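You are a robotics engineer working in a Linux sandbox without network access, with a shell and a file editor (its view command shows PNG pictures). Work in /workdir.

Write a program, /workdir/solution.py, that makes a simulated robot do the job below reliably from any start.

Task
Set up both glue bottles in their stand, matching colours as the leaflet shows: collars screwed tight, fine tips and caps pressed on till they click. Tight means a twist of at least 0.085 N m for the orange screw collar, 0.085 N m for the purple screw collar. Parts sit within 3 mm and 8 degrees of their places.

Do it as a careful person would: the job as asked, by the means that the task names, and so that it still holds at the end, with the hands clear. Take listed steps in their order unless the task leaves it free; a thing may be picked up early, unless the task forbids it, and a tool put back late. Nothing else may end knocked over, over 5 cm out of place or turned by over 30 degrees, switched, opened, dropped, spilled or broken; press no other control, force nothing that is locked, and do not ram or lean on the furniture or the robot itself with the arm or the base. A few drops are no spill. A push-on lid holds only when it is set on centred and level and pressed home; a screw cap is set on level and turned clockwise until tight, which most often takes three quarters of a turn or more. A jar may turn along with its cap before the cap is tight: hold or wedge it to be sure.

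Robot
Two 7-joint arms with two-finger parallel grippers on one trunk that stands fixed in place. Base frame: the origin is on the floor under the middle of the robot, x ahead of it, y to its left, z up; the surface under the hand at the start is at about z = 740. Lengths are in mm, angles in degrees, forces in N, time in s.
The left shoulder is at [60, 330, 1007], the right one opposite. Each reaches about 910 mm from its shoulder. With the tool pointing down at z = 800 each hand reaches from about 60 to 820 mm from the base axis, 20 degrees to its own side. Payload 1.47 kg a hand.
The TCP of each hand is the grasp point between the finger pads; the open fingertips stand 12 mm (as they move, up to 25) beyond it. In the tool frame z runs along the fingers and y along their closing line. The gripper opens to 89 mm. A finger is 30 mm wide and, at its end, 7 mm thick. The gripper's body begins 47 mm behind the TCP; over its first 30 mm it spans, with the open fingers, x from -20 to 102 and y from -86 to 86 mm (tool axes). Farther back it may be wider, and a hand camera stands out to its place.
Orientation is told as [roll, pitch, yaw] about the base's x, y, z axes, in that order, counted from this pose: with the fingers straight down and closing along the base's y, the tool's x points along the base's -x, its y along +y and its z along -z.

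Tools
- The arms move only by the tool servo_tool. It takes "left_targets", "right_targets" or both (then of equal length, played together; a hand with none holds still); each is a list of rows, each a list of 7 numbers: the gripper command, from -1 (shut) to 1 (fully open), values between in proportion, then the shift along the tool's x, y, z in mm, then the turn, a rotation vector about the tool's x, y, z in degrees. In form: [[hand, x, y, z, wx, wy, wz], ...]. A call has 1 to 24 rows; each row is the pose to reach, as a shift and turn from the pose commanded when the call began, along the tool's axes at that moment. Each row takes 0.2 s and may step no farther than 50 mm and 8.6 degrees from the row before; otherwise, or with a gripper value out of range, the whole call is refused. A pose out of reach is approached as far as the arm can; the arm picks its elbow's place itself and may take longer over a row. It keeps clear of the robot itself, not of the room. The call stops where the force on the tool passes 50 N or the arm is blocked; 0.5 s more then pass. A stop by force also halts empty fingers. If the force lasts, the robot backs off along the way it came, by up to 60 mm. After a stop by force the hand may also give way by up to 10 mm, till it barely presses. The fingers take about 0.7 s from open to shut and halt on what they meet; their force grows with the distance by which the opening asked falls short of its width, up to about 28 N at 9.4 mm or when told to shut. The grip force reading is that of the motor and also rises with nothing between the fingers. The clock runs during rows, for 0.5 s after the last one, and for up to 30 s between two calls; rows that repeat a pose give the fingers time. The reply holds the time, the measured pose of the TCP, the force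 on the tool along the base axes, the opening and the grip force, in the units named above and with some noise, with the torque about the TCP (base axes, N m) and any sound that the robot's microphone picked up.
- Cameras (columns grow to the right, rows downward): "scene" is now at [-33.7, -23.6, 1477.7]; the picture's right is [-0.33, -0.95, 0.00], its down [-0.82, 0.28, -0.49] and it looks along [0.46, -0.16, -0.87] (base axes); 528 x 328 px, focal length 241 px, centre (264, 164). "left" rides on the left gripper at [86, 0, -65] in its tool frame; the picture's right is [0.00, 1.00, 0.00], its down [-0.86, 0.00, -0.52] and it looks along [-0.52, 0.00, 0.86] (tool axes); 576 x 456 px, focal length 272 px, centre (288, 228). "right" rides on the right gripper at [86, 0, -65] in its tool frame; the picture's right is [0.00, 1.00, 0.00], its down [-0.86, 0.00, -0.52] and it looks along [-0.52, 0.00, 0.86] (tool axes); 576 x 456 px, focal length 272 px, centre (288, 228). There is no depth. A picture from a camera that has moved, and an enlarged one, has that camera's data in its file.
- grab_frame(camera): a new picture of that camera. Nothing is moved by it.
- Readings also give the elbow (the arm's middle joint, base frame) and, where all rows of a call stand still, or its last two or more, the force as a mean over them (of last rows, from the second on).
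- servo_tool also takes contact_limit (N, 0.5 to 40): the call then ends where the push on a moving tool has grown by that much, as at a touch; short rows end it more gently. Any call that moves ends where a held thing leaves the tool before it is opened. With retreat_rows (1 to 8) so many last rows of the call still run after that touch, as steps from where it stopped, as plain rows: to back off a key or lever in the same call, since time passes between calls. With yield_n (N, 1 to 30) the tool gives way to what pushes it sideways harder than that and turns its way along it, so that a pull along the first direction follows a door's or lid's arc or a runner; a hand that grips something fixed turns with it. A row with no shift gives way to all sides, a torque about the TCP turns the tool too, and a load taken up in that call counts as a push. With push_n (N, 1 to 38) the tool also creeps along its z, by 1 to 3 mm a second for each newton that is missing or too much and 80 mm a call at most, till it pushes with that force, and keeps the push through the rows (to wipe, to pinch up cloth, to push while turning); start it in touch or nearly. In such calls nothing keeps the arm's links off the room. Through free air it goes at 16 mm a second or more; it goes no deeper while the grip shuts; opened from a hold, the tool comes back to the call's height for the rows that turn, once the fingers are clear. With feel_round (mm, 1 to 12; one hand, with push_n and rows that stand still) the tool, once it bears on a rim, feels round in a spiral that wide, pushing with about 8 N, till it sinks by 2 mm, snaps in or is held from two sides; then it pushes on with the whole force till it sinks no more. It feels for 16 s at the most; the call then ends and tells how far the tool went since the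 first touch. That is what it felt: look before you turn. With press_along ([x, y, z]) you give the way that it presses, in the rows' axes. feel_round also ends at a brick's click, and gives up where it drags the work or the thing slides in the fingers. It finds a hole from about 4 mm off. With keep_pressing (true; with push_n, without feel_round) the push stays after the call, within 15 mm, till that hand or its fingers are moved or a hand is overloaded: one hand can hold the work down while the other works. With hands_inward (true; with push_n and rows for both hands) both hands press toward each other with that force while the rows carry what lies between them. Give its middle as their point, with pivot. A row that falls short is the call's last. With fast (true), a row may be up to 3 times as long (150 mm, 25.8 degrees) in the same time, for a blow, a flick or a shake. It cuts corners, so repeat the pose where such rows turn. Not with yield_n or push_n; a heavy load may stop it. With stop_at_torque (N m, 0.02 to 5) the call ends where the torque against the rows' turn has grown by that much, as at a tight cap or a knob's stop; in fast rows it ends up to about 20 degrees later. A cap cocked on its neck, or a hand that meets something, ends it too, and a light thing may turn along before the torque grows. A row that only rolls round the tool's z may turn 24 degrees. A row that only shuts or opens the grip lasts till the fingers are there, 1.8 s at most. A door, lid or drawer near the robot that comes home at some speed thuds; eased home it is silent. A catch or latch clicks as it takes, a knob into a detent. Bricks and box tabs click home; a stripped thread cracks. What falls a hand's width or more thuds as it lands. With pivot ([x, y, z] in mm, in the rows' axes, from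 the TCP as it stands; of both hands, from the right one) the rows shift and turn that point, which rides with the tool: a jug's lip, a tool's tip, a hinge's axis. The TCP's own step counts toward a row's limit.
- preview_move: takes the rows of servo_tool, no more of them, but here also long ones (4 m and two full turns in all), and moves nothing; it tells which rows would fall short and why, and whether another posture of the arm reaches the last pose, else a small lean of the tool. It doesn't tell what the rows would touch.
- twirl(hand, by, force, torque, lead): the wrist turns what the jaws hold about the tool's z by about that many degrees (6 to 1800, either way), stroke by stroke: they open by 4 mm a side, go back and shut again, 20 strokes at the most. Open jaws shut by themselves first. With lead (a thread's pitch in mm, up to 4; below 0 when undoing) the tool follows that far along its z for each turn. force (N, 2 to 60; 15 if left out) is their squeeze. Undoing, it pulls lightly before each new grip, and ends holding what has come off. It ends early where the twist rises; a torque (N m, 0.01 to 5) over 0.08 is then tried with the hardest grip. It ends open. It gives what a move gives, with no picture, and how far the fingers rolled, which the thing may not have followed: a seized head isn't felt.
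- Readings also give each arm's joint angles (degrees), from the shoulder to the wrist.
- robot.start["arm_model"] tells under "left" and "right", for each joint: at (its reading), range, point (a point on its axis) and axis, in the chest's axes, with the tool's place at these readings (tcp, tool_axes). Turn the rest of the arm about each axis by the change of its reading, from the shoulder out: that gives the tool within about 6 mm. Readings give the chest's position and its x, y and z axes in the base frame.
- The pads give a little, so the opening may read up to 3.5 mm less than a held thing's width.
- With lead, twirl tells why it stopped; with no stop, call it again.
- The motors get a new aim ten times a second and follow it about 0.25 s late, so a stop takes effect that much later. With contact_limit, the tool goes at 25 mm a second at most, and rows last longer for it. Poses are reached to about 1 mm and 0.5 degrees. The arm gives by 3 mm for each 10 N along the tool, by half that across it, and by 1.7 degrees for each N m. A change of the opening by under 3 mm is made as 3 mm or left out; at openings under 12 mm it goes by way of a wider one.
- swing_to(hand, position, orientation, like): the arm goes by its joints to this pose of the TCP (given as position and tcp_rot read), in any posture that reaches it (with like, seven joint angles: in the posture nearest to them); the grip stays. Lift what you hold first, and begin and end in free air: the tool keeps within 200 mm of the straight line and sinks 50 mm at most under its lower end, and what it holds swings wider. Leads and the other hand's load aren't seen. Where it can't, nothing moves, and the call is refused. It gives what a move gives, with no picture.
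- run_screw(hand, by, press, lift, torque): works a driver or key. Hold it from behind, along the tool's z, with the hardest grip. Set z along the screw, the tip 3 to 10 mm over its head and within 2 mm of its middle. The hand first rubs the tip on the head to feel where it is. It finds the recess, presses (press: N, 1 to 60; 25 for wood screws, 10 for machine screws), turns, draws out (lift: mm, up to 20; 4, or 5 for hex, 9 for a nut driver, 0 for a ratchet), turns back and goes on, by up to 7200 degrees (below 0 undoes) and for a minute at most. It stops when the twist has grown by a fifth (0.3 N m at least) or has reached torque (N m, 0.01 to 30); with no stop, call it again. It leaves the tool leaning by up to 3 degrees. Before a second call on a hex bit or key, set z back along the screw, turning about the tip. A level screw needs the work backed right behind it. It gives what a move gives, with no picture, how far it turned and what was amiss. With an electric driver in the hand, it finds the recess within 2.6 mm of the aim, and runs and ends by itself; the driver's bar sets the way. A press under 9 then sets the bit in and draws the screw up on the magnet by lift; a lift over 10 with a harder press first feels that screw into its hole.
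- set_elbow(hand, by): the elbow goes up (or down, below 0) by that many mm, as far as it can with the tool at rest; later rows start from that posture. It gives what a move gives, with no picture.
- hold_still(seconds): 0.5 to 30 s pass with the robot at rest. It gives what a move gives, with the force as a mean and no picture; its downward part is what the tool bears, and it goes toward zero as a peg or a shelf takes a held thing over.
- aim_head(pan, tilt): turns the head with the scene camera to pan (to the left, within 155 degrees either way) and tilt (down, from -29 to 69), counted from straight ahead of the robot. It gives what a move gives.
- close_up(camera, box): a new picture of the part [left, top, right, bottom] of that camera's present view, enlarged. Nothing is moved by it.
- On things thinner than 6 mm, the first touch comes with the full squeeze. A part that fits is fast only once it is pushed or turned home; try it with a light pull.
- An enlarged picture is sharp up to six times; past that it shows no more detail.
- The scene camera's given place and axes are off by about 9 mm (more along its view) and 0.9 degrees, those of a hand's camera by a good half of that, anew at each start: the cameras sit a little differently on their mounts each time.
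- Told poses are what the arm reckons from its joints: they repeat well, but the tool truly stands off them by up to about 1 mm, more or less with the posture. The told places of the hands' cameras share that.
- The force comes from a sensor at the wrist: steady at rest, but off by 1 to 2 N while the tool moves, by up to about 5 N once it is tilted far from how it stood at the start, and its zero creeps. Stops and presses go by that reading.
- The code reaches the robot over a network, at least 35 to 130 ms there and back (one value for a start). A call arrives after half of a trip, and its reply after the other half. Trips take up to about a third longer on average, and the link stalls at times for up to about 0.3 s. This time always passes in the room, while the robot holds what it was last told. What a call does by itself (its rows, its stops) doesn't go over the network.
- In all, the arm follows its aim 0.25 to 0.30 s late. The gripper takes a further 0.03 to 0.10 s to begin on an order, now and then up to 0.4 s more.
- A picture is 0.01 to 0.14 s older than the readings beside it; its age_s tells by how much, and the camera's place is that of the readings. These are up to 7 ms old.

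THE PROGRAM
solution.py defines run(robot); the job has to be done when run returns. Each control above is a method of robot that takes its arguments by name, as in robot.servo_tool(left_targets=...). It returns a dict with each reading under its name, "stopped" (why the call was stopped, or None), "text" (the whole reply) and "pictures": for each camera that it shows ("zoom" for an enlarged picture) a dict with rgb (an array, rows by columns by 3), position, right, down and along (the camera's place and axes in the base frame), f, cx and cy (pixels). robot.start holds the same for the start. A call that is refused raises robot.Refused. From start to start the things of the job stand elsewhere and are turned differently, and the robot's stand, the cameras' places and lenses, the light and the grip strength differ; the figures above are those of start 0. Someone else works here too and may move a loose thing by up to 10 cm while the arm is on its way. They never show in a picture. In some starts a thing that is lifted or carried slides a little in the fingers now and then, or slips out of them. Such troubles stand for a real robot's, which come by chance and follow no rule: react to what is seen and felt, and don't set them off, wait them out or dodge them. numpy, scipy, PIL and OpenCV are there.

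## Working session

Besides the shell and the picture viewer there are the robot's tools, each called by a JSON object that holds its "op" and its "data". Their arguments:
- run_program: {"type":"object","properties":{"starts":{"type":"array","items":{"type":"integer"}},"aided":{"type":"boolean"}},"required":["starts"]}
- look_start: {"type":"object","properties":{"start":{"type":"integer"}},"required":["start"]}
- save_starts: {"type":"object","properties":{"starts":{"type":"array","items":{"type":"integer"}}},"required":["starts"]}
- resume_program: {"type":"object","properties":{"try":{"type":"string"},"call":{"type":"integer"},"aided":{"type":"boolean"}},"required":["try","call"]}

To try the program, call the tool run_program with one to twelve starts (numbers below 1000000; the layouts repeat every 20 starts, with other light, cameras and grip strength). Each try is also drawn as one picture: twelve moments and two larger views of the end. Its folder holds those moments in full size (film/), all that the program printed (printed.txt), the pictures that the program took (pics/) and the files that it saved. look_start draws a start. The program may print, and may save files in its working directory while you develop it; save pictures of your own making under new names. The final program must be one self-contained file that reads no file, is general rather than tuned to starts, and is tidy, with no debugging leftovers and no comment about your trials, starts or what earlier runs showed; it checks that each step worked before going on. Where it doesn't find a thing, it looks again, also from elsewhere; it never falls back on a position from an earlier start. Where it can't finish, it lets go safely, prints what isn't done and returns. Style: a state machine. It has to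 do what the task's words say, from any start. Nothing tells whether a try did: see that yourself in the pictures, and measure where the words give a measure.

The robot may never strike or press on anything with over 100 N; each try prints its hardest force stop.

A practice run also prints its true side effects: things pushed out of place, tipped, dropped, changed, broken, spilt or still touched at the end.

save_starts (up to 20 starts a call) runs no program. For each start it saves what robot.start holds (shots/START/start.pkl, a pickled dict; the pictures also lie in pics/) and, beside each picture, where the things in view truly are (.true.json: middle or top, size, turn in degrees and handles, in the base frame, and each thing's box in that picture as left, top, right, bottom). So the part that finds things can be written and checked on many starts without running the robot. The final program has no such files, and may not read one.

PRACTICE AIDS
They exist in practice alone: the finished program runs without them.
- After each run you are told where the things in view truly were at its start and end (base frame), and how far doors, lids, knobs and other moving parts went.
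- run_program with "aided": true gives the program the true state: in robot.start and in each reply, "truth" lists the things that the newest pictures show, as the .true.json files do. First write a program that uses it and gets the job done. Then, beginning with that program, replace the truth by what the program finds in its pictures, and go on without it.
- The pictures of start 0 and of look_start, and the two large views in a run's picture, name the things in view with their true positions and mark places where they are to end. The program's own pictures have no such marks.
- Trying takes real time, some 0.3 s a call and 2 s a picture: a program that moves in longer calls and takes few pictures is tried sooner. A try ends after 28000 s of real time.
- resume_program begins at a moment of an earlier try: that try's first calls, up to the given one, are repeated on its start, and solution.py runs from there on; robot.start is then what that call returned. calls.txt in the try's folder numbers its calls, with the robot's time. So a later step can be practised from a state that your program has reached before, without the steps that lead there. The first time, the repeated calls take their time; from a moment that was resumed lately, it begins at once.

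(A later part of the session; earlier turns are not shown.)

```bash
cd /workdir && ls -la . src dev && wc -l src/* && cat src/a_base.py
```

```text
.:
total 84
drwxr-xr-x  9 agent agent  4096 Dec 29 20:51 .
drwxr-xr-x 22 root  root   4096 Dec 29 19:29 ..
drwxr-xr-x  2 agent agent  4096 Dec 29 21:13 dev
-rw-r--r--  1 agent agent   469 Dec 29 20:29 lg.py
-rw-r--r--  1 agent agent   608 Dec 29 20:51 lg2.py
-rw-r--r--  1 agent agent   493 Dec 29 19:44 m.py
-rw-r--r--  1 agent agent   487 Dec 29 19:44 mont.py
drwxr-xr-x  2 agent agent  4096 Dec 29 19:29 pics
drwxr-xr-x 45 agent agent  4096 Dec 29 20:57 runs
drwxr-xr-x 22 agent agent  4096 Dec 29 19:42 shots
-rw-r--r--  1 agent agent 13769 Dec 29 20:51 solution.py
drwxr-xr-x  2 agent agent  4096 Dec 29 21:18 src
drwxr-xr-x  3 agent agent  4096 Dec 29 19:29 start0
-rw-r--r--  1 agent agent   627 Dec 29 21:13 t1.py
-rw-r--r--  1 agent agent   756 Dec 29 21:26 t2.py
-rw-r--r--  1 agent agent   797 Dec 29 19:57 t3.py
-rw-r--r--  1 agent agent   766 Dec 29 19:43 tab.py
drwxr-xr-x  2 agent agent  4096 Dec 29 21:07 v

dev:
total 96
drwxr-xr-x 2 agent agent 4096 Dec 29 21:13 .
drwxr-xr-x 9 agent agent 4096 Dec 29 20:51 ..
-rw-r--r-- 1 agent agent 8589 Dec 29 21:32 cal.pkl
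-rw-r--r-- 1 agent agent 2709 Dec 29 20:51 collect1.py
-rw-r--r-- 1 agent agent 1903 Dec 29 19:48 e1.py
-rw-r--r-- 1 agent agent 2052 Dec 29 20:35 e10.py
-rw-r--r-- 1 agent agent 1047 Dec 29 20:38 e11.py
-rw-r--r-- 1 agent agent  484 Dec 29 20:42 e12.py
-rw-r--r-- 1 agent agent 2166 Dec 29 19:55 e2.py
-rw-r--r-- 1 agent agent  829 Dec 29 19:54 e3.py
-rw-r--r-- 1 agent agent 1117 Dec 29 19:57 e4.py
-rw-r--r-- 1 agent agent  803 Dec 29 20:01 e5.py
-rw-r--r-- 1 agent agent 1231 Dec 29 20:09 e6.py
-rw-r--r-- 1 agent agent 1230 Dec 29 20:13 e7.py
-rw-r--r-- 1 agent agent 1858 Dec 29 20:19 e8.py
-rw-r--r-- 1 agent agent 1109 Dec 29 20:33 e9.py
-rw-r--r-- 1 agent agent   98 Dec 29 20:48 hook_common.py
-rw-r--r-- 1 agent agent 2472 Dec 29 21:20 off.py
-rw-r--r-- 1 agent agent 1984 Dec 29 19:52 x_bot.py
-rw-r--r-- 1 agent agent 3331 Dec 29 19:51 x_cal.py
-rw-r--r-- 1 agent agent 3496 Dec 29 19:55 x_core.py
-rw-r--r-- 1 agent agent 3497 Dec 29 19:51 x_geo.py

src:
total 48
drwxr-xr-x 2 agent agent  4096 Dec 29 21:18 .
drwxr-xr-x 9 agent agent  4096 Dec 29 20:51 ..
-rw-r--r-- 1 agent agent 11007 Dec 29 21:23 a_base.py
-rw-r--r-- 1 agent agent  3999 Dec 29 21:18 b_view.py
-rw-r--r-- 1 agent agent  6997 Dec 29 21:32 c_stand.py
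-rw-r--r-- 1 agent agent  2648 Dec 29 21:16 d_leaflet.py
-rw-r--r-- 1 agent agent 12060 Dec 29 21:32 e_parts.py
  286 src/a_base.py
   82 src/b_view.py
  133 src/c_stand.py
   51 src/d_leaflet.py
  218 src/e_parts.py
  770 total
"""Set up two glue bottles: stand them in their sockets, screw the collars tight, press tips and caps on.

Lengths are in mm, angles in degrees, forces in N and torques in N m.  A part's frame has its origin in
the middle of its mouth (a bottle's: of its base) and its z along its axis, upward once it is fitted.
"""
import itertools
from dataclasses import dataclass, replace
from functools import cached_property, lru_cache

import cv2
import numpy as np
from scipy.optimize import least_squares
from scipy.spatial.transform import Rotation

UP = np.array([0.0, 0.0, 1.0])
TABLE = 740.0
COLOURS = ("orange", "purple")
KINDS = ("bottle", "collar", "tip", "cap")


class Trouble(Exception):
    """A step did not work; the state machine recovers and tries it again."""


# ---------------------------------------------------------------------------------------------- geometry

def turn(*vector):
    """The rotation matrix of a rotation vector."""
    return cv2.Rodrigues(np.radians(np.array(vector, float)))[0]


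def turn_of(matrix):
    """The rotation vector of a rotation matrix."""
    return Rotation.from_matrix(matrix).as_rotvec(degrees=True)


def unit(vector):
    vector = np.asarray(vector, float)
    return vector / np.maximum(np.linalg.norm(vector, axis=-1, keepdims=True), 1e-9)


def wrap(angle, period=360.0):
    return (angle + period / 2) % period - period / 2


def heading(vector):
    return np.degrees(np.arctan2(vector[1], vector[0]))


def level(angle):
    """The level unit vector with this heading."""
    return np.array([np.cos(np.radians(angle)), np.sin(np.radians(angle)), 0.0])


def angle_between(a, b):
    return np.degrees(np.arccos(np.clip(unit(a) @ unit(b), -1, 1)))


def axes(z, y):
    """A rotation matrix with this z axis and its y axis as near to y as can be."""
    z = unit(z)
    x = unit(np.cross(y, z))
    return np.column_stack([x, np.cross(z, x), z])


def tool_down(camera_heading, lean=0.0):
    """Fingers down, the camera toward this heading; a lean above 0 swings the fingers away from that side."""
    return axes(-UP, level(camera_heading - 90)) @ turn(0, -lean, 0)


@dataclass(frozen=True)
class Pose:
    p: np.ndarray
    R: np.ndarray

    def __call__(self, points):
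        return np.asarray(points, float) @ self.R.T + self.p

    def __matmul__(self, other):
        return Pose(self(other.p), self.R @ other.R)

    @property
    def inverse(self):
        return Pose(-self.R.T @ self.p, self.R.T)

    @property
    def axis(self):
        return self.R[:, 2]

    @property
    def tilt(self):
        return angle_between(self.axis, UP)

    def moved(self, shift):
        return Pose(self.p + shift, self.R)

    def advanced(self, distance):
        return self.moved(distance * self.axis)

    def turned(self, vector, about):
        rotation = turn(*vector)
        return Pose(about + rotation @ (self.p - about), rotation @ self.R)


class Boxes:
    """Boxes along the axes of one frame, each given as its lowest and its highest corner."""

    def __init__(self, corners):
        self.low, self.high = np.sort(np.array(corners, float), axis=1).transpose(1, 0, 2)

    def distance(self, points):
        points = points[:, None]
        outside = np.maximum(np.maximum(self.low - points, points - self.high), 0)
        return np.linalg.norm(outside, axis=2).min(axis=1)

    def cut(self, eye, points):
        """Which of the lines from the eye to these points pass through a box."""
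        way = (points - eye)[:, None]
        way = np.where(abs(way) < 1e-9, 1e-9, way)
        a, b = (self.low - eye) / way, (self.high - eye) / way
        enter, leave = np.minimum(a, b).max(axis=2), np.maximum(a, b).min(axis=2)
        return ((enter < leave) & (enter < 1) & (leave > 0)).any(axis=1)

    @cached_property
    def points(self):
        shares = np.array(list(itertools.product((0, 0.25, 0.5, 0.75, 1), (0, 0.5, 1), (0, 0.5, 1))))
        return (self.low[:, None] + shares * (self.high - self.low)[:, None]).reshape(-1, 3)


# ------------------------------------------------------------------------------------------ the grippers

TOOL_ZERO = np.diag([-1.0, 1.0, -1.0])
CAMERA = Pose(np.array([86.3, 0.0, -65.2]), axes([-0.5173, 0, 0.8558], [-0.8558, 0, -0.5173]))
CAMERA_DIP = 58.85
FULL_OPENING = 89.0
FINGER_HALF_WIDTH = 15.5
PAD_SETBACK = 1.5


def finger_reach(gap):
    """How far the fingertips stand beyond the TCP."""
    return float(np.interp(gap, [25, 40, 60, 89], [25, 24, 21, 12]))


@lru_cache(None)
def gripper_boxes(gap, fingers_only=False):
    inner, end, wide = gap / 2, finger_reach(gap), FINGER_HALF_WIDTH
    links = np.interp(gap, [0, 28, 56, 89], [52, 65, 77, 87])
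    finger = [((-wide, inner, end - 47), (wide, inner + 7, end)),
              ((-10, inner + 7, end - 47), (10, inner + 14, end - 10))]
    body = [((-22, -52, -80), (22, 52, -47)), ((-56, -52, -190), (40, 52, -80))]
    if not fingers_only:
        finger += [((-14, inner, -80), (14, (inner + 14 + links) / 2, end - 42)),
                   ((-9, inner, -90), (9, links, end - 56))]
        body += [((40, -20, -125), (113, 20, -60)), ((-45, -45, -330), (45, 45, -190))]
    return Boxes(finger + [np.multiply(box, (1, -1, 1)) for box in finger] + body)


class Arm:
    """The joints of one arm; it is always asked for the posture with the elbow straight up."""

    def __init__(self, model, chest):
        self.home = np.array(model["at"], float)
        self.limits = np.array(model["range"], float)
        self.points = chest(model["point"])
        self.axes = unit(np.array(model["axis"]) @ chest.R.T)
        self.tool = chest @ Pose(np.array(model["tcp"], float), np.array(model["tool_axes"], float).T)

    def forward(self, joints):
        """The tool's pose, and where each joint's axis lies."""
        p, R, points, directions = np.zeros(3), np.eye(3), [], []
        for point, axis, change in zip(self.points, self.axes, joints - self.home):
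            points.append(p + R @ point)
            directions.append(R @ axis)
            R = R @ turn(*axis * change)
            p = points[-1] - R @ point
        return Pose(p, R) @ self.tool, np.array(points), np.array(directions)

    def stretch(self, point):
        return float(np.linalg.norm((point - self.points[0])[:2]))

    def solve(self, goal, margin=8.0):
        """Joint angles that reach the pose this far inside their limits, or None."""
        free = [0, 1, 3, 4, 5, 6]
        joints = np.array([heading(goal.p - self.points[0]) * np.sign(self.axes[0, 2]), 0, 0, 115, 0, 65, 0.0])
        pose, _, directions = self.forward(joints)
        joints[6] = wrap(heading(goal.R[:, 1]) - heading(pose.R[:, 1])) * np.sign(directions[6, 2])
        for _ in range(40):
            pose, points, directions = self.forward(joints)
            error = np.r_[goal.p - pose.p, 200 * np.radians(turn_of(goal.R @ pose.R.T))]
            if np.linalg.norm(error) < 0.3:
                joints = wrap(joints)
                inside = (joints > self.limits[:, 0] + margin) & (joints < self.limits[:, 1] - margin)
                return joints if inside.all() and joints[3] > 28 and joints[5] > 10 else None
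            jacobian = np.c_[np.cross(directions, pose.p - points), 200 * directions].T[:, free]
            step = np.degrees(np.linalg.solve(jacobian.T @ jacobian + 25 * np.eye(6), jacobian.T @ error))
            joints[free] += step * min(1, 20 / abs(step).max())
        return None


class Link:
    """Calls to the robot, and its latest readings."""

    def __init__(self, robot):
        self.robot = robot
        self.readings = dict(robot.start)

    def __call__(self, control, **arguments):
        try:
            reply = getattr(self.robot, control)(**arguments)
        except self.robot.Refused as refusal:
            raise Trouble(f"{control} was refused: {refusal}") from refusal
        self.readings.update(reply)
        return reply


class Hand:
    """One arm with its gripper and camera.  Poses are in the frame that both hands share."""

    def __init__(self, link, name):
        start = link.readings
        chest = Pose(np.array(start["chest position"], float), np.array(start["chest axes"], float).T)
        self.link, self.name, self.side = link, name, 1 if name == "left" else -1
        self.arm = Arm(start["arm_model"][name], chest)
        self.mount = CAMERA
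        self.offset = np.zeros(3)
        self.wood_tint = 0.3
        self.opening = self.gap
        self.other = None
        self.load = None
        self.hold = None

    def reading(self, name):
        return np.array(self.link.readings[f"{self.name}_{name}"], float)

    @property
    def pose(self):
        rotation = Rotation.from_euler("xyz", self.reading("tcp_rot"), degrees=True).as_matrix()
        return Pose(self.reading("position") - self.offset, rotation @ TOOL_ZERO)

    @property
    def gap(self):
        return float(self.reading("finger_gap"))

    @property
    def joints(self):
        return self.reading("joint angles")

    def servo(self, rows, **options):
        """Run rows of shift and turn along the tool's axes."""
        command = float(np.clip(2 * self.opening / FULL_OPENING - 1, -1, 1))
        targets = [[command, *map(float, row)] for row in rows]
        return self.link("servo_tool", **{f"{self.name}_targets": targets}, **options)

    def grip(self, opening):
        self.opening = opening
        return self.servo([np.zeros(6)])

    def step_to(self, goal):
        """The row that leads from the present pose to the goal."""
        relative = self.pose.inverse @ goal
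        return np.r_[relative.p, turn_of(relative.R)]

    def line(self, goal, pace=35.0, **options):
        """Go straight to the goal by at most pace a row; tells whether something stopped the move."""
        while True:
            way = self.step_to(goal)
            count = int(max(np.ceil(np.linalg.norm(way[:3]) / pace), np.ceil(np.linalg.norm(way[3:]) / 8), 1))
            reply = self.servo([way * (i + 1) / count for i in range(min(count, 24))], **options)
            if reply["stopped"] or count <= 24:
                return bool(reply["stopped"])
            if np.linalg.norm(self.step_to(goal)) > 0.95 * np.linalg.norm(way):
                raise Trouble(f"the {self.name} arm does not get on")

    def settle(self, goal, within=0.4):
        """Land exactly on the goal: a small hop gets the joints over their friction."""
        for _ in range(4):
            way = self.step_to(goal)
            if np.linalg.norm(way[:2]) < within and abs(way[2]) < 2 * within and np.linalg.norm(way[3:]) < 0.8:
                break
            self.servo([way - [0, 0, 3, 0, 0, 0], way])

    def swing(self, goal, joints):
        orientation = Rotation.from_matrix(goal.R @ TOOL_ZERO).as_euler("xyz", degrees=True)
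        return self.link("swing_to", hand=self.name, position=(goal.p + self.offset).tolist(),
                         orientation=orientation.tolist(), like=joints.tolist())
```

```bash
cd /workdir && cat src/b_view.py src/c_stand.py
```

```text
# ------------------------------------------------------------------------------------------------ pictures

class View:
    """A picture from a hand's camera, with the places of both grippers at that moment."""

    def __init__(self, hand, picture):
        self.hand = hand
        self.rgb = cv2.GaussianBlur(np.asarray(picture["rgb"], np.float32), (0, 0), 0.8)
        self.size = np.array(self.rgb.shape[1::-1])
        self.f, self.centre = float(picture["f"]), np.array([picture["cx"], picture["cy"]], float) - 0.5
        facing = np.array([picture["right"], picture["down"], picture["along"]], float).T
        self.tool = Pose(hand.reading("position"), Rotation.from_matrix(facing @ CAMERA.R.T).as_matrix())
        self.blinds = [(each.pose, gripper_boxes(round(each.gap), each is hand)) for each in (hand, hand.other)]

    @property
    def camera(self):
        return self.tool.moved(-self.hand.offset) @ self.hand.mount

    def project(self, points, camera=None):
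        seen = (camera or self.camera).inverse(points)
        return self.f * seen[..., :2] / np.maximum(seen[..., 2:], 1) + self.centre

    def rays(self, pixels):
        slopes = (np.asarray(pixels, float) - self.centre) / self.f
        return unit(np.concatenate([slopes, np.ones_like(slopes[..., :1])], axis=-1) @ self.camera.R.T)

    def at_height(self, pixels, height):
        """Where the rays through these pixels meet a level plane."""
        eye, rays = self.camera.p, self.rays(pixels)
        return eye + rays * (height - eye[2]) / np.minimum(rays[..., 2:], -0.05)

    def scale(self, point):
        """Pixels to a mm at this point."""
        return self.f / max(self.camera.inverse(point)[2], 1)

    def frames(self, points, border=3):
        pixels = self.project(points)
        return ((pixels > border) & (pixels < self.size - 1 - border)).all(axis=-1)

    def shows(self, points, blinds=()):
        """Which of the points lie in the picture and are hidden by no gripper and none of the blinds."""
        shown = self.frames(points)
        for pose, boxes in [*self.blinds, *blinds]:
            shown &= ~boxes.cut(pose.inverse(self.camera.p), pose.inverse(points))
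        return shown

    @cached_property
    def tints(self):
        """How orange and how purple each pixel is, whatever its brightness."""
        red, green, blue = cv2.split(np.log(self.rgb + 12))
        return {"orange": red - np.maximum(green, blue), "purple": np.minimum(blue - green, red - green + 0.25)}

    def coloured(self, colour):
        return self.tints[colour] > (self.hand.wood_tint + 0.08 if colour == "orange" else 0.2)


def sample(image, pixels, outside=None):
    """The image at a two-dimensional array of pixel places."""
    border = dict(borderMode=cv2.BORDER_REPLICATE) if outside is None else dict(borderValue=outside)
    return cv2.remap(image, np.asarray(pixels, np.float32), None, cv2.INTER_LINEAR, **border)


def find_edges(image, pixels, normals, reach):
    """How far out along each normal the image falls most steeply (a colour image: changes), and by how much."""
    steps = np.arange(-np.ceil(reach) - 1, np.ceil(reach) + 2)
    lines = pixels[:, None] + steps[:, None] * normals[:, None]
    profile = sum(sample(image, lines + aside * (normals[:, None, ::-1] * [1, -1])) for aside in (-1.5, 0, 1.5)) / 3
    fall = profile[:, :-2] - profile[:, 2:]
    if fall.ndim == 3:
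        fall = np.linalg.norm(fall, axis=2)
    rows, best = np.arange(len(fall)), np.clip(fall.argmax(axis=1), 1, fall.shape[1] - 2)
    before, peak, after = fall[rows, best - 1], fall[rows, best], fall[rows, best + 1]
    nudge = np.clip((before - after) / np.minimum(2 * (before - 2 * peak + after), -1e-9), -1, 1)
    return steps[best + 1] + nudge, peak


def grid(low, high, pitch):
    """The points of a level grid, as rows along x."""
    return np.stack(np.meshgrid(np.arange(low[0], high[0], pitch), np.arange(low[1], high[1], pitch), [0.0]),
                    axis=-1)[:, :, 0]


# ---------------------------------------------------------------------- the stand, and camera calibration

STAND_HEIGHT = 37.0
SOCKETS = {"orange": np.array([0, 40.0, 0]), "purple": np.array([0, -40.0, 0])}
RING_CORNER_CENTRE = np.array([4.0, 12.5])
RING_CORNER_RADIUS = 14.3
RING_WIDTH = 3.7


def ring_distance(points):
    """How far level points lie outside the outer edge of a ring round the origin."""
    beyond = abs(points[..., :2]) - RING_CORNER_CENTRE
    return np.linalg.norm(np.maximum(beyond, 0), axis=-1) + np.minimum(beyond.max(axis=-1), 0) - RING_CORNER_RADIUS


def ring_outline():
    """Points of a ring's outer edge, and the edge's direction there."""
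    normals = np.array([level(angle) for angle in np.arange(7.5, 360, 15)])
    corners = np.sign(normals) * [*RING_CORNER_CENTRE, 0] + RING_CORNER_RADIUS * normals
    sides = [(level(angle) * (reach + RING_CORNER_RADIUS) + level(angle + 90) * along, level(angle))
             for angle, reach, half in zip((0, 90, 180, 270), [*RING_CORNER_CENTRE] * 2, [*RING_CORNER_CENTRE[::-1]] * 2)
             for along in np.linspace(-half, half, int(half / 1.3))]
    points, normals = np.r_[corners, [s[0] for s in sides]], np.r_[normals, [s[1] for s in sides]]
    return points, np.cross(UP, normals)


def spot_stand(view, around, radius, turns):
    """The best match of the pair of rings at the height of a point: its strength and the stand's pose."""
    pitch = max(1.0, 1.2 / view.scale(around)) if radius < 100 else 2.0
    ground = grid(around - radius - 70, around + radius + 70, pitch) + around[2] * UP
    pixels = view.project(ground)
    maps = {colour: sample(view.tints[colour], pixels, 0.0) for colour in COLOURS}
    patch = grid((-34, -34), (34.1, 34.1), pitch)
    patch -= patch.mean(axis=(0, 1))
    best = (-1.0, None)
    for angle in turns:
        rotation = turn(0, 0, angle)
        outside = ring_distance(patch @ rotation)
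        ring, rim = abs(outside + RING_WIDTH / 2) < RING_WIDTH / 2, abs(outside - 3.5) < 2
        kernel = (ring / ring.sum() - rim / rim.sum()).astype(np.float32)
        matches = []
        for colour in COLOURS:
            shift = np.c_[np.eye(2), -(rotation @ SOCKETS[colour])[:2] / pitch]
            match = cv2.filter2D(maps[colour], -1, kernel)
            matches.append(np.maximum(cv2.warpAffine(match, shift, match.shape[::-1]), 0))
        match = np.sqrt(matches[0] * matches[1]) * matches[1]
        row, column = np.unravel_index(match.argmax(), match.shape)
        if match[row, column] > best[0]:
            best = (float(match[row, column]), Pose(ground[row, column], rotation))
    return best


def find_stand(views, table):
    """The pose of the middle of the stand's top on which several views agree, or None."""
    around = np.array([480, 0, table + STAND_HEIGHT])
    spotted = [spot_stand(view, around, 330, range(0, 360, 10)) for view in views]
    groups = [[(strength, other) for strength, other in spotted if strength > 0.02
               and np.linalg.norm(other.p - pose.p) < 35 and other.R[:, 1] @ pose.R[:, 1] > 0.95]
              for _, pose in spotted]
    group = max(groups, key=lambda members: sum(strength for strength, _ in members))
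    if len(group) < 2:
        return None
    across = np.mean([pose.R[:, 1] for _, pose in group], axis=0)
    return Pose(np.mean([pose.p for _, pose in group], axis=0), axes(UP, across))


class Calibration:
    """Fits the cameras' mounts, the offset between the arms and the stand's pose to views of the rings."""

    SPREAD = np.array([30, 30, 0.7, 10] + [8, 8, 8, 1, 1, 1, 0.6, 0.6, 0.6] * 2)
    PRIOR_WEIGHT = 40

    def __init__(self, hands, views, stand):
        self.hands, self.views, self.guess = hands, views, stand
        points, tangents = ring_outline()
        self.points = np.concatenate([points + SOCKETS[colour] for colour in COLOURS])
        self.tangents = np.tile(tangents, (2, 1))
        self.colours = np.repeat(COLOURS, len(points))
        self.values = np.zeros(len(self.SPREAD))

    def apply(self, values):
        for hand, own in zip(self.hands, values[4:].reshape(2, 9)):
            hand.mount = Pose(CAMERA.p + own[:3], turn(*own[3:6]) @ CAMERA.R)
            hand.offset = own[6:]
        return Pose(self.guess.p + values[:3], turn(0, 0, values[3]) @ self.guess.R)

    def outline(self, view, stand):
        pixels = view.project(stand(self.points))
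        tangents = unit(view.project(stand(self.points + 0.1 * self.tangents)) - pixels)
        return pixels, tangents[:, ::-1] * [-1, 1]

    def solve(self, sightings, tolerance):
        """Sightings hold a view, which points it shows, where it shows them and the edge's normals there."""
        def misses(values):
            stand = self.apply(values)
            return np.concatenate([((view.project(stand(self.points[shown])) - pixels[shown]) * normals[shown]).sum(axis=1)
                                   / view.scale(stand.p) for view, shown, pixels, normals in sightings]
                                  + [np.tile(tolerance * values / self.SPREAD, self.PRIOR_WEIGHT)])
        result = least_squares(misses, self.values, loss="soft_l1", f_scale=tolerance, x_scale=self.SPREAD, max_nfev=12)
        self.values = result.x
        return self.apply(self.values), float(np.median(abs(result.fun[:-len(self.SPREAD) * self.PRIOR_WEIGHT])))

    def run(self):
        """The stand's pose, and the median miss of the rings' edges."""
        stand = self.apply(self.values)
        turns = heading(stand.R[:, 0]) + np.arange(-8, 9, 2)
        sightings = []
        for view in self.views:
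            strength, apparent = spot_stand(view, stand.p, 30, turns)
            if strength > 0.02:
                sightings.append((view, view.shows(apparent(self.points)), *self.outline(view, apparent)))
        stand, miss = self.solve(sightings, 1.0)
        for reach, fine in ((3, False), (2, False), (1.2, True), (0.9, True)):
            sightings = []
            for view in self.views:
                pixels, normals = self.outline(view, stand)
                span = max(reach * view.scale(stand.p), 2)
                orange, purple = (find_edges(view.rgb if fine else view.tints[colour], pixels, normals, span)[0]
                                  for colour in COLOURS)
                found = pixels + np.where(self.colours == "orange", orange, purple)[:, None] * normals
                sightings.append((view, view.shows(stand(self.points)), found, normals))
            stand, miss = self.solve(sightings, reach / 5)
        self.measure_wood(stand)
        return stand, miss

    def measure_wood(self, stand):
        """How orange the bare top of the stand looks to each camera."""
        points = stand(grid((-20, -8), (21, 9), 4.0))
        for hand in self.hands:
            hand.wood_tint = float(np.median([sample(view.tints["orange"], view.project(points))
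                                              for view in self.views if view.hand is hand]))
```

```bash
cd /workdir && cat src/d_leaflet.py src/e_parts.py
```

```text
# --------------------------------------------------------------------------------------------- the leaflet

LEAFLET_HALF_WIDTH = 210.0
LEAFLET_LENGTH = 300.0


def triangulate(first, first_pixels, second, second_pixels):
    """Where pairs of rays come nearest to each other, and how near."""
    a, b = first.rays(first_pixels), second.rays(second_pixels)
    base, cross = second.camera.p - first.camera.p, np.cross(a, b)
    square = np.maximum((cross ** 2).sum(axis=-1, keepdims=True), 1e-9)
    on_a = first.camera.p + a * (np.cross(base, b) * cross).sum(axis=-1, keepdims=True) / square
    on_b = second.camera.p + b * (np.cross(base, a) * cross).sum(axis=-1, keepdims=True) / square
    return (on_a + on_b) / 2, np.linalg.norm(on_a - on_b, axis=-1)


def stereo_points(first, second):
    """The places of the features that two views share."""
    finder = cv2.SIFT_create(contrastThreshold=0.02)
    (keys, marks), (other_keys, other_marks) = (
        finder.detectAndCompute(cv2.cvtColor(view.rgb, cv2.COLOR_RGB2GRAY).astype(np.uint8), None)
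        for view in (first, second))
    if len(keys) < 2 or len(other_keys) < 2:
        return np.zeros((0, 3))
    pairs = np.array([(keys[best.queryIdx].pt, other_keys[best.trainIdx].pt)
                      for best, second_best in cv2.BFMatcher().knnMatch(marks, other_marks, k=2)
                      if best.distance < 0.8 * second_best.distance]).reshape(-1, 2, 2)
    points, miss = triangulate(first, pairs[:, 0], second, pairs[:, 1])
    return points[miss < 3]


def find_leaflet(points, stand, table):
    """The printed face: origin in the middle of its foot, z up its slope, x out toward the robot; or None."""
    points = points[(points[:, 2] > table + 25) & (points[:, 0] > stand.p[0] + 100)
                    & (np.linalg.norm((points - stand.p)[:, :2], axis=1) < 520)]
    if len(points) < 25:
        return None
    trios = points[np.random.default_rng(0).integers(len(points), size=(300, 3))]
    normals = unit(np.cross(trios[:, 1] - trios[:, 0], trios[:, 2] - trios[:, 0]))
    near = (abs(normals @ points.T - (normals * trios[:, 0]).sum(axis=1)[:, None]) < 5) & (abs(normals[:, :1]) > 0.5)
    face = points[near[near.sum(axis=1).argmax()]]
    if len(face) < 25:
        return None
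    middle = face.mean(axis=0)
    normal = np.linalg.svd(face - middle, full_matrices=False)[2][2]
    normal *= -np.sign(normal[0])
    rotation = axes(UP - normal[2] * normal, np.cross(UP, normal))
    across = np.percentile((face - middle) @ rotation[:, 1], [1, 99]).mean()
    return Pose(middle + rotation @ [0, across, (table - middle[2]) / rotation[2, 2]], rotation)


# ----------------------------------------------------------------------------------------------- the parts

class Surface:
    """A stack of rings, each given by its height and its radius, or its half widths along x and y."""

    SIDES = 32

    def __init__(self, *profile):
        angles = (np.arange(self.SIDES) + 0.5) * 2 * np.pi / self.SIDES
        circle = np.c_[np.cos(angles), np.sin(angles)]
        oval = np.sign(circle) * abs(circle) ** 0.78
        rings = np.array([np.c_[size * (oval if len(size) == 2 else circle), np.full(self.SIDES, height)]
                          for height, *size in profile])
        beside = np.roll(rings, -1, axis=1)
        self.faces = np.stack([rings[:-1], beside[:-1], beside[1:], rings[1:]], axis=2).reshape(-1, 4, 3)
        self.normals = np.cross(self.faces[:, 2] - self.faces[:, 0], self.faces[:, 3] - self.faces[:, 1])
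        numbers = np.pad(np.arange(len(self.faces)).reshape(-1, self.SIDES), ((1, 1), (0, 0)), constant_values=-1)
        starts = np.r_[rings, rings[:-1]].reshape(-1, 3)
        ways = np.r_[beside, rings[1:]].reshape(-1, 3) - starts
        sides = np.c_[np.r_[numbers[1:], np.roll(numbers[1:-1], 1, axis=1)].ravel(),
                      np.r_[numbers[:-1], numbers[1:-1]].ravel()]
        counts = np.ceil(np.linalg.norm(ways, axis=1) / 1.5).astype(int)
        shares = np.concatenate([(np.arange(count) + 0.5) / count for count in counts if count])
        edge = np.repeat(np.arange(len(starts)), counts)
        self.points = starts[edge] + shares[:, None] * ways[edge]
        self.tangents, self.sides = unit(ways[edge]), sides[edge]
        self.middle = (rings.min(axis=(0, 1)) + rings.max(axis=(0, 1))) / 2
        self.radius = float(np.linalg.norm(rings - self.middle, axis=2).max())

    def facing(self, view, pose):
        return ((pose.inverse(view.camera.p) - self.faces[:, 0]) * self.normals).sum(axis=1) > 0

    def mask(self, view, pose):
        """The pixels that the surface covers."""
        mask = np.zeros(view.size[::-1], np.uint8)
        corners = view.project(pose(self.faces[self.facing(view, pose)]))
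        for face in np.round(16 * np.clip(corners, -2000, 3000)).astype(np.int32):
            cv2.fillConvexPoly(mask, face, 1, shift=4)
        return mask

    def outline(self, view, pose, blinds=(), covered=0):
        """The outline that is neither hidden nor on covered pixels: points of the part, pixels, outward normals."""
        lit = np.r_[self.facing(view, pose), False][self.sides].astype(int)
        sense = lit[:, 0] - lit[:, 1]
        points, tangents = self.points[sense != 0], (self.tangents * sense[:, None])[sense != 0]
        pixels = view.project(pose(points))
        along = view.project(pose(points + 0.1 * tangents)) - pixels
        normals = unit(along)[:, ::-1] * [-1, 1]
        keep = view.shows(pose(points), blinds) & (np.linalg.norm(along, axis=1) > 0.02 * view.scale(pose.p))
        if keep.any():
            keep &= sample(self.mask(view, pose) | covered, [pixels + 2.5 * normals])[0] == 0
        return points[keep], pixels[keep], normals[keep]


@dataclass(frozen=True)
class Shape:
    """A kind of part.  Heights are along its axis, from its mouth."""
    body: Surface
    paint: Surface      # the share of the body that has the part's colour
    side_width: float   # the width that a hand pinches when the part lies
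    side_edge: float    # the height up to which that hand covers it
    end_width: float    # the width that a hand grips along the axis
    end_depth: float    # the height down to which that hand covers it
    seat: float         # the height at which it ends on the part below
    entry: float        # how far above its seat it first meets that part
    round: bool = True


def round_surfaces(*profile, needle=()):
    return [Surface((0, 0.0), *rings, (rings[-1][0], 0.0)) for rings in ([*profile, *needle], profile)]


SHAPES = {
    "bottle": Shape(Surface((0, 0.0), (0, 11.5, 20), (3, 12.7, 21.25), (55, 12.7, 21.25), (60, 11.3, 18),
                            (63.5, 8.5, 11.5), (64.5, 7.1), (77, 7.1), (77, 0.0)),
                    Surface((7.9, 12.7, 21.25), (52.7, 12.7, 21.25)),
                    side_width=42.5, side_edge=30, end_width=25.4, end_depth=37, seat=-22, entry=22, round=False),
    "collar": Shape(*round_surfaces((0, 12.37), (14.1, 12.37), (15, 11.4), (15, 3.3), (23, 3.3), (24, 2.5)),
                    side_width=24.7, side_edge=5.5, end_width=24.7, end_depth=3, seat=65, entry=13),
    "tip": Shape(*round_surfaces((0, 6.95), (9.6, 6.95), (10, 6.5), (10, 4.65), (17, 4.65), (21, 2.0),
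                                 needle=[(21, 0.6), (37, 0.6)]),
                 side_width=13.9, side_edge=7.5, end_width=9.3, end_depth=11, seat=15.3, entry=8.7),
    "cap": Shape(*round_surfaces((0, 7.5), (12, 7.5), (13, 7.0), (31.5, 7.0), (33, 6.0)),
                 side_width=15, side_edge=9, end_width=14.5, end_depth=12.8, seat=10, entry=27),
}


@dataclass(frozen=True)
class Sighting:
    """A part as fitted to pictures; support is the share of its outline that they bear out."""
    kind: str
    pose: Pose
    support: float
    miss: float

    @property
    def merit(self):
        return self.support - self.miss


def edge_equations(view, colour, outline, pose, middle, span, fine):
    """For each outline point: how a shift and a turn move it, how far off its edge is, and whether it has one."""
    points, pixels, normals = outline
    scale, tint = view.scale(middle), view.tints[colour]
    offsets = find_edges(view.rgb if fine else tint, pixels, normals, max(span * scale, 2))[0]
    inside, outside = sample(tint, [pixels + (offsets + way * (1.5 + 0.7 * scale))[:, None] * normals for way in (-1, 1)])
    outward = unit(view.rays(pixels + normals) - view.rays(pixels))
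    rows = np.c_[outward, np.radians(np.cross(pose(points) - middle, outward))]
    return rows, offsets / scale, inside - outside > 0.08, np.full(len(points), 1 / scale)


def fit(kind, colour, views, guess, blinds=(), beside=(), reach=4.0, shift=20.0, tilt=30.0):
    """Lay a part's outline on the edges in the views.

    Edges are sought within reach of the guess, which may be off by shift and tilt (along and about the base's
    axes).  Beside lists the surfaces and poses of other things of the same colour.  Each view may slip a little.
    """
    paint, pose = SHAPES[kind].paint, guess
    covers = [sum(surface.mask(view, place) for surface, place in beside) for view in views]
    slips = np.zeros((len(views), 2))
    spread = np.r_[np.broadcast_to(shift, 3), np.broadcast_to(tilt, 3), np.full(slips.size, 0.3)]
    for stage, span in enumerate([reach, reach, reach * 0.7, reach / 2, max(reach / 3, 1.2), 1.0, 0.8, 0.8]):
        middle, equations = pose(paint.middle), []
        for view, covered, slip, own in zip(views, covers, slips, np.eye(len(views))):
            points, pixels, normals = paint.outline(view, pose, blinds, covered)
            if len(points) > 3:
                outline = points, pixels + view.scale(middle) * slip, normals
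                rows, *rest = edge_equations(view, colour, outline, pose, middle, span, stage > 4)
                equations.append((np.c_[rows, np.kron(own, normals)], *rest))
        if not equations:
            return Sighting(kind, guess, 0.0, np.inf)
        rows, misses, real, grain = map(np.concatenate, zip(*equations))
        so_far = np.r_[middle - guess(paint.middle), turn_of(pose.R @ guess.R.T), slips.ravel()]
        step = np.zeros(len(spread))
        for _ in range(4):
            weighted = rows.T * real / (8 * ((span / 4 + 0.3 * grain) ** 2 + (misses - rows @ step) ** 2))
            step = np.linalg.solve(weighted @ rows + np.diag(spread ** -2.0), weighted @ misses - so_far / spread ** 2)
        pose = pose.turned(step[3:6], middle).moved(step[:3])
        slips += step[6:].reshape(-1, 2)
    misses = abs(misses - rows @ step)
    support = (real & (misses < 0.4 + 0.6 * grain)).sum() / max(len(misses), 25)
    return Sighting(kind, pose, float(support), float(np.minimum(misses, 0.6).mean()))


def resting_rotations(kind):
    """The ways in which a part may stand or lie, near enough for a fit to start from."""
    standing = [turn(0, 0, angle) for angle in ((0,) if SHAPES[kind].round else range(0, 180, 30))]
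    lying = [turn(0, 0, angle) @ turn(0, 90, 0) for angle in range(0, 360, 30)]
    return standing + lying


def neck_end(bottle, views, blinds):
    """A bottle's label looks alike both ways up: choose the way that fits the edges of its white ends."""
    shape = SHAPES["bottle"]

    def contrast(pose):
        falls = [np.zeros(1)]
        for view in views:
            points, pixels, normals = shape.body.outline(view, pose, blinds)
            white = abs(points[:, 2] - shape.paint.middle[2]) > 26
            if white.any():
                falls.append(find_edges(np.log(view.rgb + 25), pixels[white], normals[white], 2)[1])
        return np.minimum(np.concatenate(falls), 0.1).mean()

    ways = [bottle, bottle @ Pose(2 * shape.paint.middle, turn(0, 180, 0))]
    return max(ways, key=(lambda pose: pose.axis[2]) if abs(bottle.axis[2]) > 0.6 else contrast)


def blobs(view, colour, least_area):
    """The patches of this colour in a view, each as a mask."""
    mask = cv2.morphologyEx(view.coloured(colour).astype(np.uint8), cv2.MORPH_CLOSE, np.ones((5, 5)))
    count, labels, stats, _ = cv2.connectedComponentsWithStats(mask)
    return [(labels == label).astype(np.uint8) for label in range(1, count) if stats[label, cv2.CC_STAT_AREA] > least_area]


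def centroid(mask):
    moments = cv2.moments(mask)
    return np.array([moments["m10"], moments["m01"]]) / max(moments["m00"], 1)


def recognise(colour, blob, views, ground, blinds):
    """The part, resting on the ground, that best explains a blob of the first view and all the views' edges."""
    view, middle, guesses = views[0], centroid(blob), []
    for kind, shape in SHAPES.items():
        for rotation in resting_rotations(kind):
            rise = -((shape.body.points - shape.paint.middle) @ rotation[2]).min()
            height = ground(view.at_height(middle, TABLE + rise)) + rise
            pose = Pose(view.at_height(middle, height) - rotation @ shape.paint.middle, rotation)
            off = centroid(shape.paint.mask(view, pose))
            pose = pose.moved(view.at_height(middle, height) - view.at_height(off, height))
            mask = shape.paint.mask(view, pose)
            guesses.append((cv2.countNonZero(mask & blob) / max(cv2.countNonZero(mask | blob), 1), kind, pose))
    guesses.sort(key=lambda guess: -guess[0])
    best = max((fit(kind, colour, views, pose, blinds, reach=6) for _, kind, pose in guesses[:16]),
               key=lambda sighting: sighting.merit)
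    return replace(best, pose=neck_end(best.pose, views, blinds)) if best.kind == "bottle" else best


def coloured_spots(colour, views, low, high, blinds):
    """The places between two corners on which the views agree that they have this colour, the surest first."""
    pitch = 3.0
    ground = grid(low, high, pitch)
    heights = np.arange(low[2], high[2], 6.0)
    space = np.concatenate([ground + height * UP for height in heights])
    votes = np.array([sample(view.coloured(colour).astype(np.uint8), view.project(space), 0) for view in views]) > 0
    likely = votes.sum(axis=0) >= 2
    shown = np.array([view.shows(space[likely], blinds) for view in views])
    count = (votes[:, likely] & shown).sum(axis=0)
    score = np.zeros(likely.shape, np.float32)
    score[likely] = (count >= 2) * (count / (shown.sum(axis=0) + 0.5)) ** 3
    score = score.reshape(len(heights), *ground.shape[:2])
    total, moment = (cv2.GaussianBlur(np.tensordot(weights, score, 1), (0, 0), 5 / pitch)
                     for weights in (np.ones(len(heights)), heights))
    peaks = (total == cv2.dilate(total, np.ones((11, 11)))) & (total > 0.08)
    spots = ground[peaks] + np.outer(moment[peaks] / total[peaks], UP)
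    return spots[np.argsort(-total[peaks])]
```

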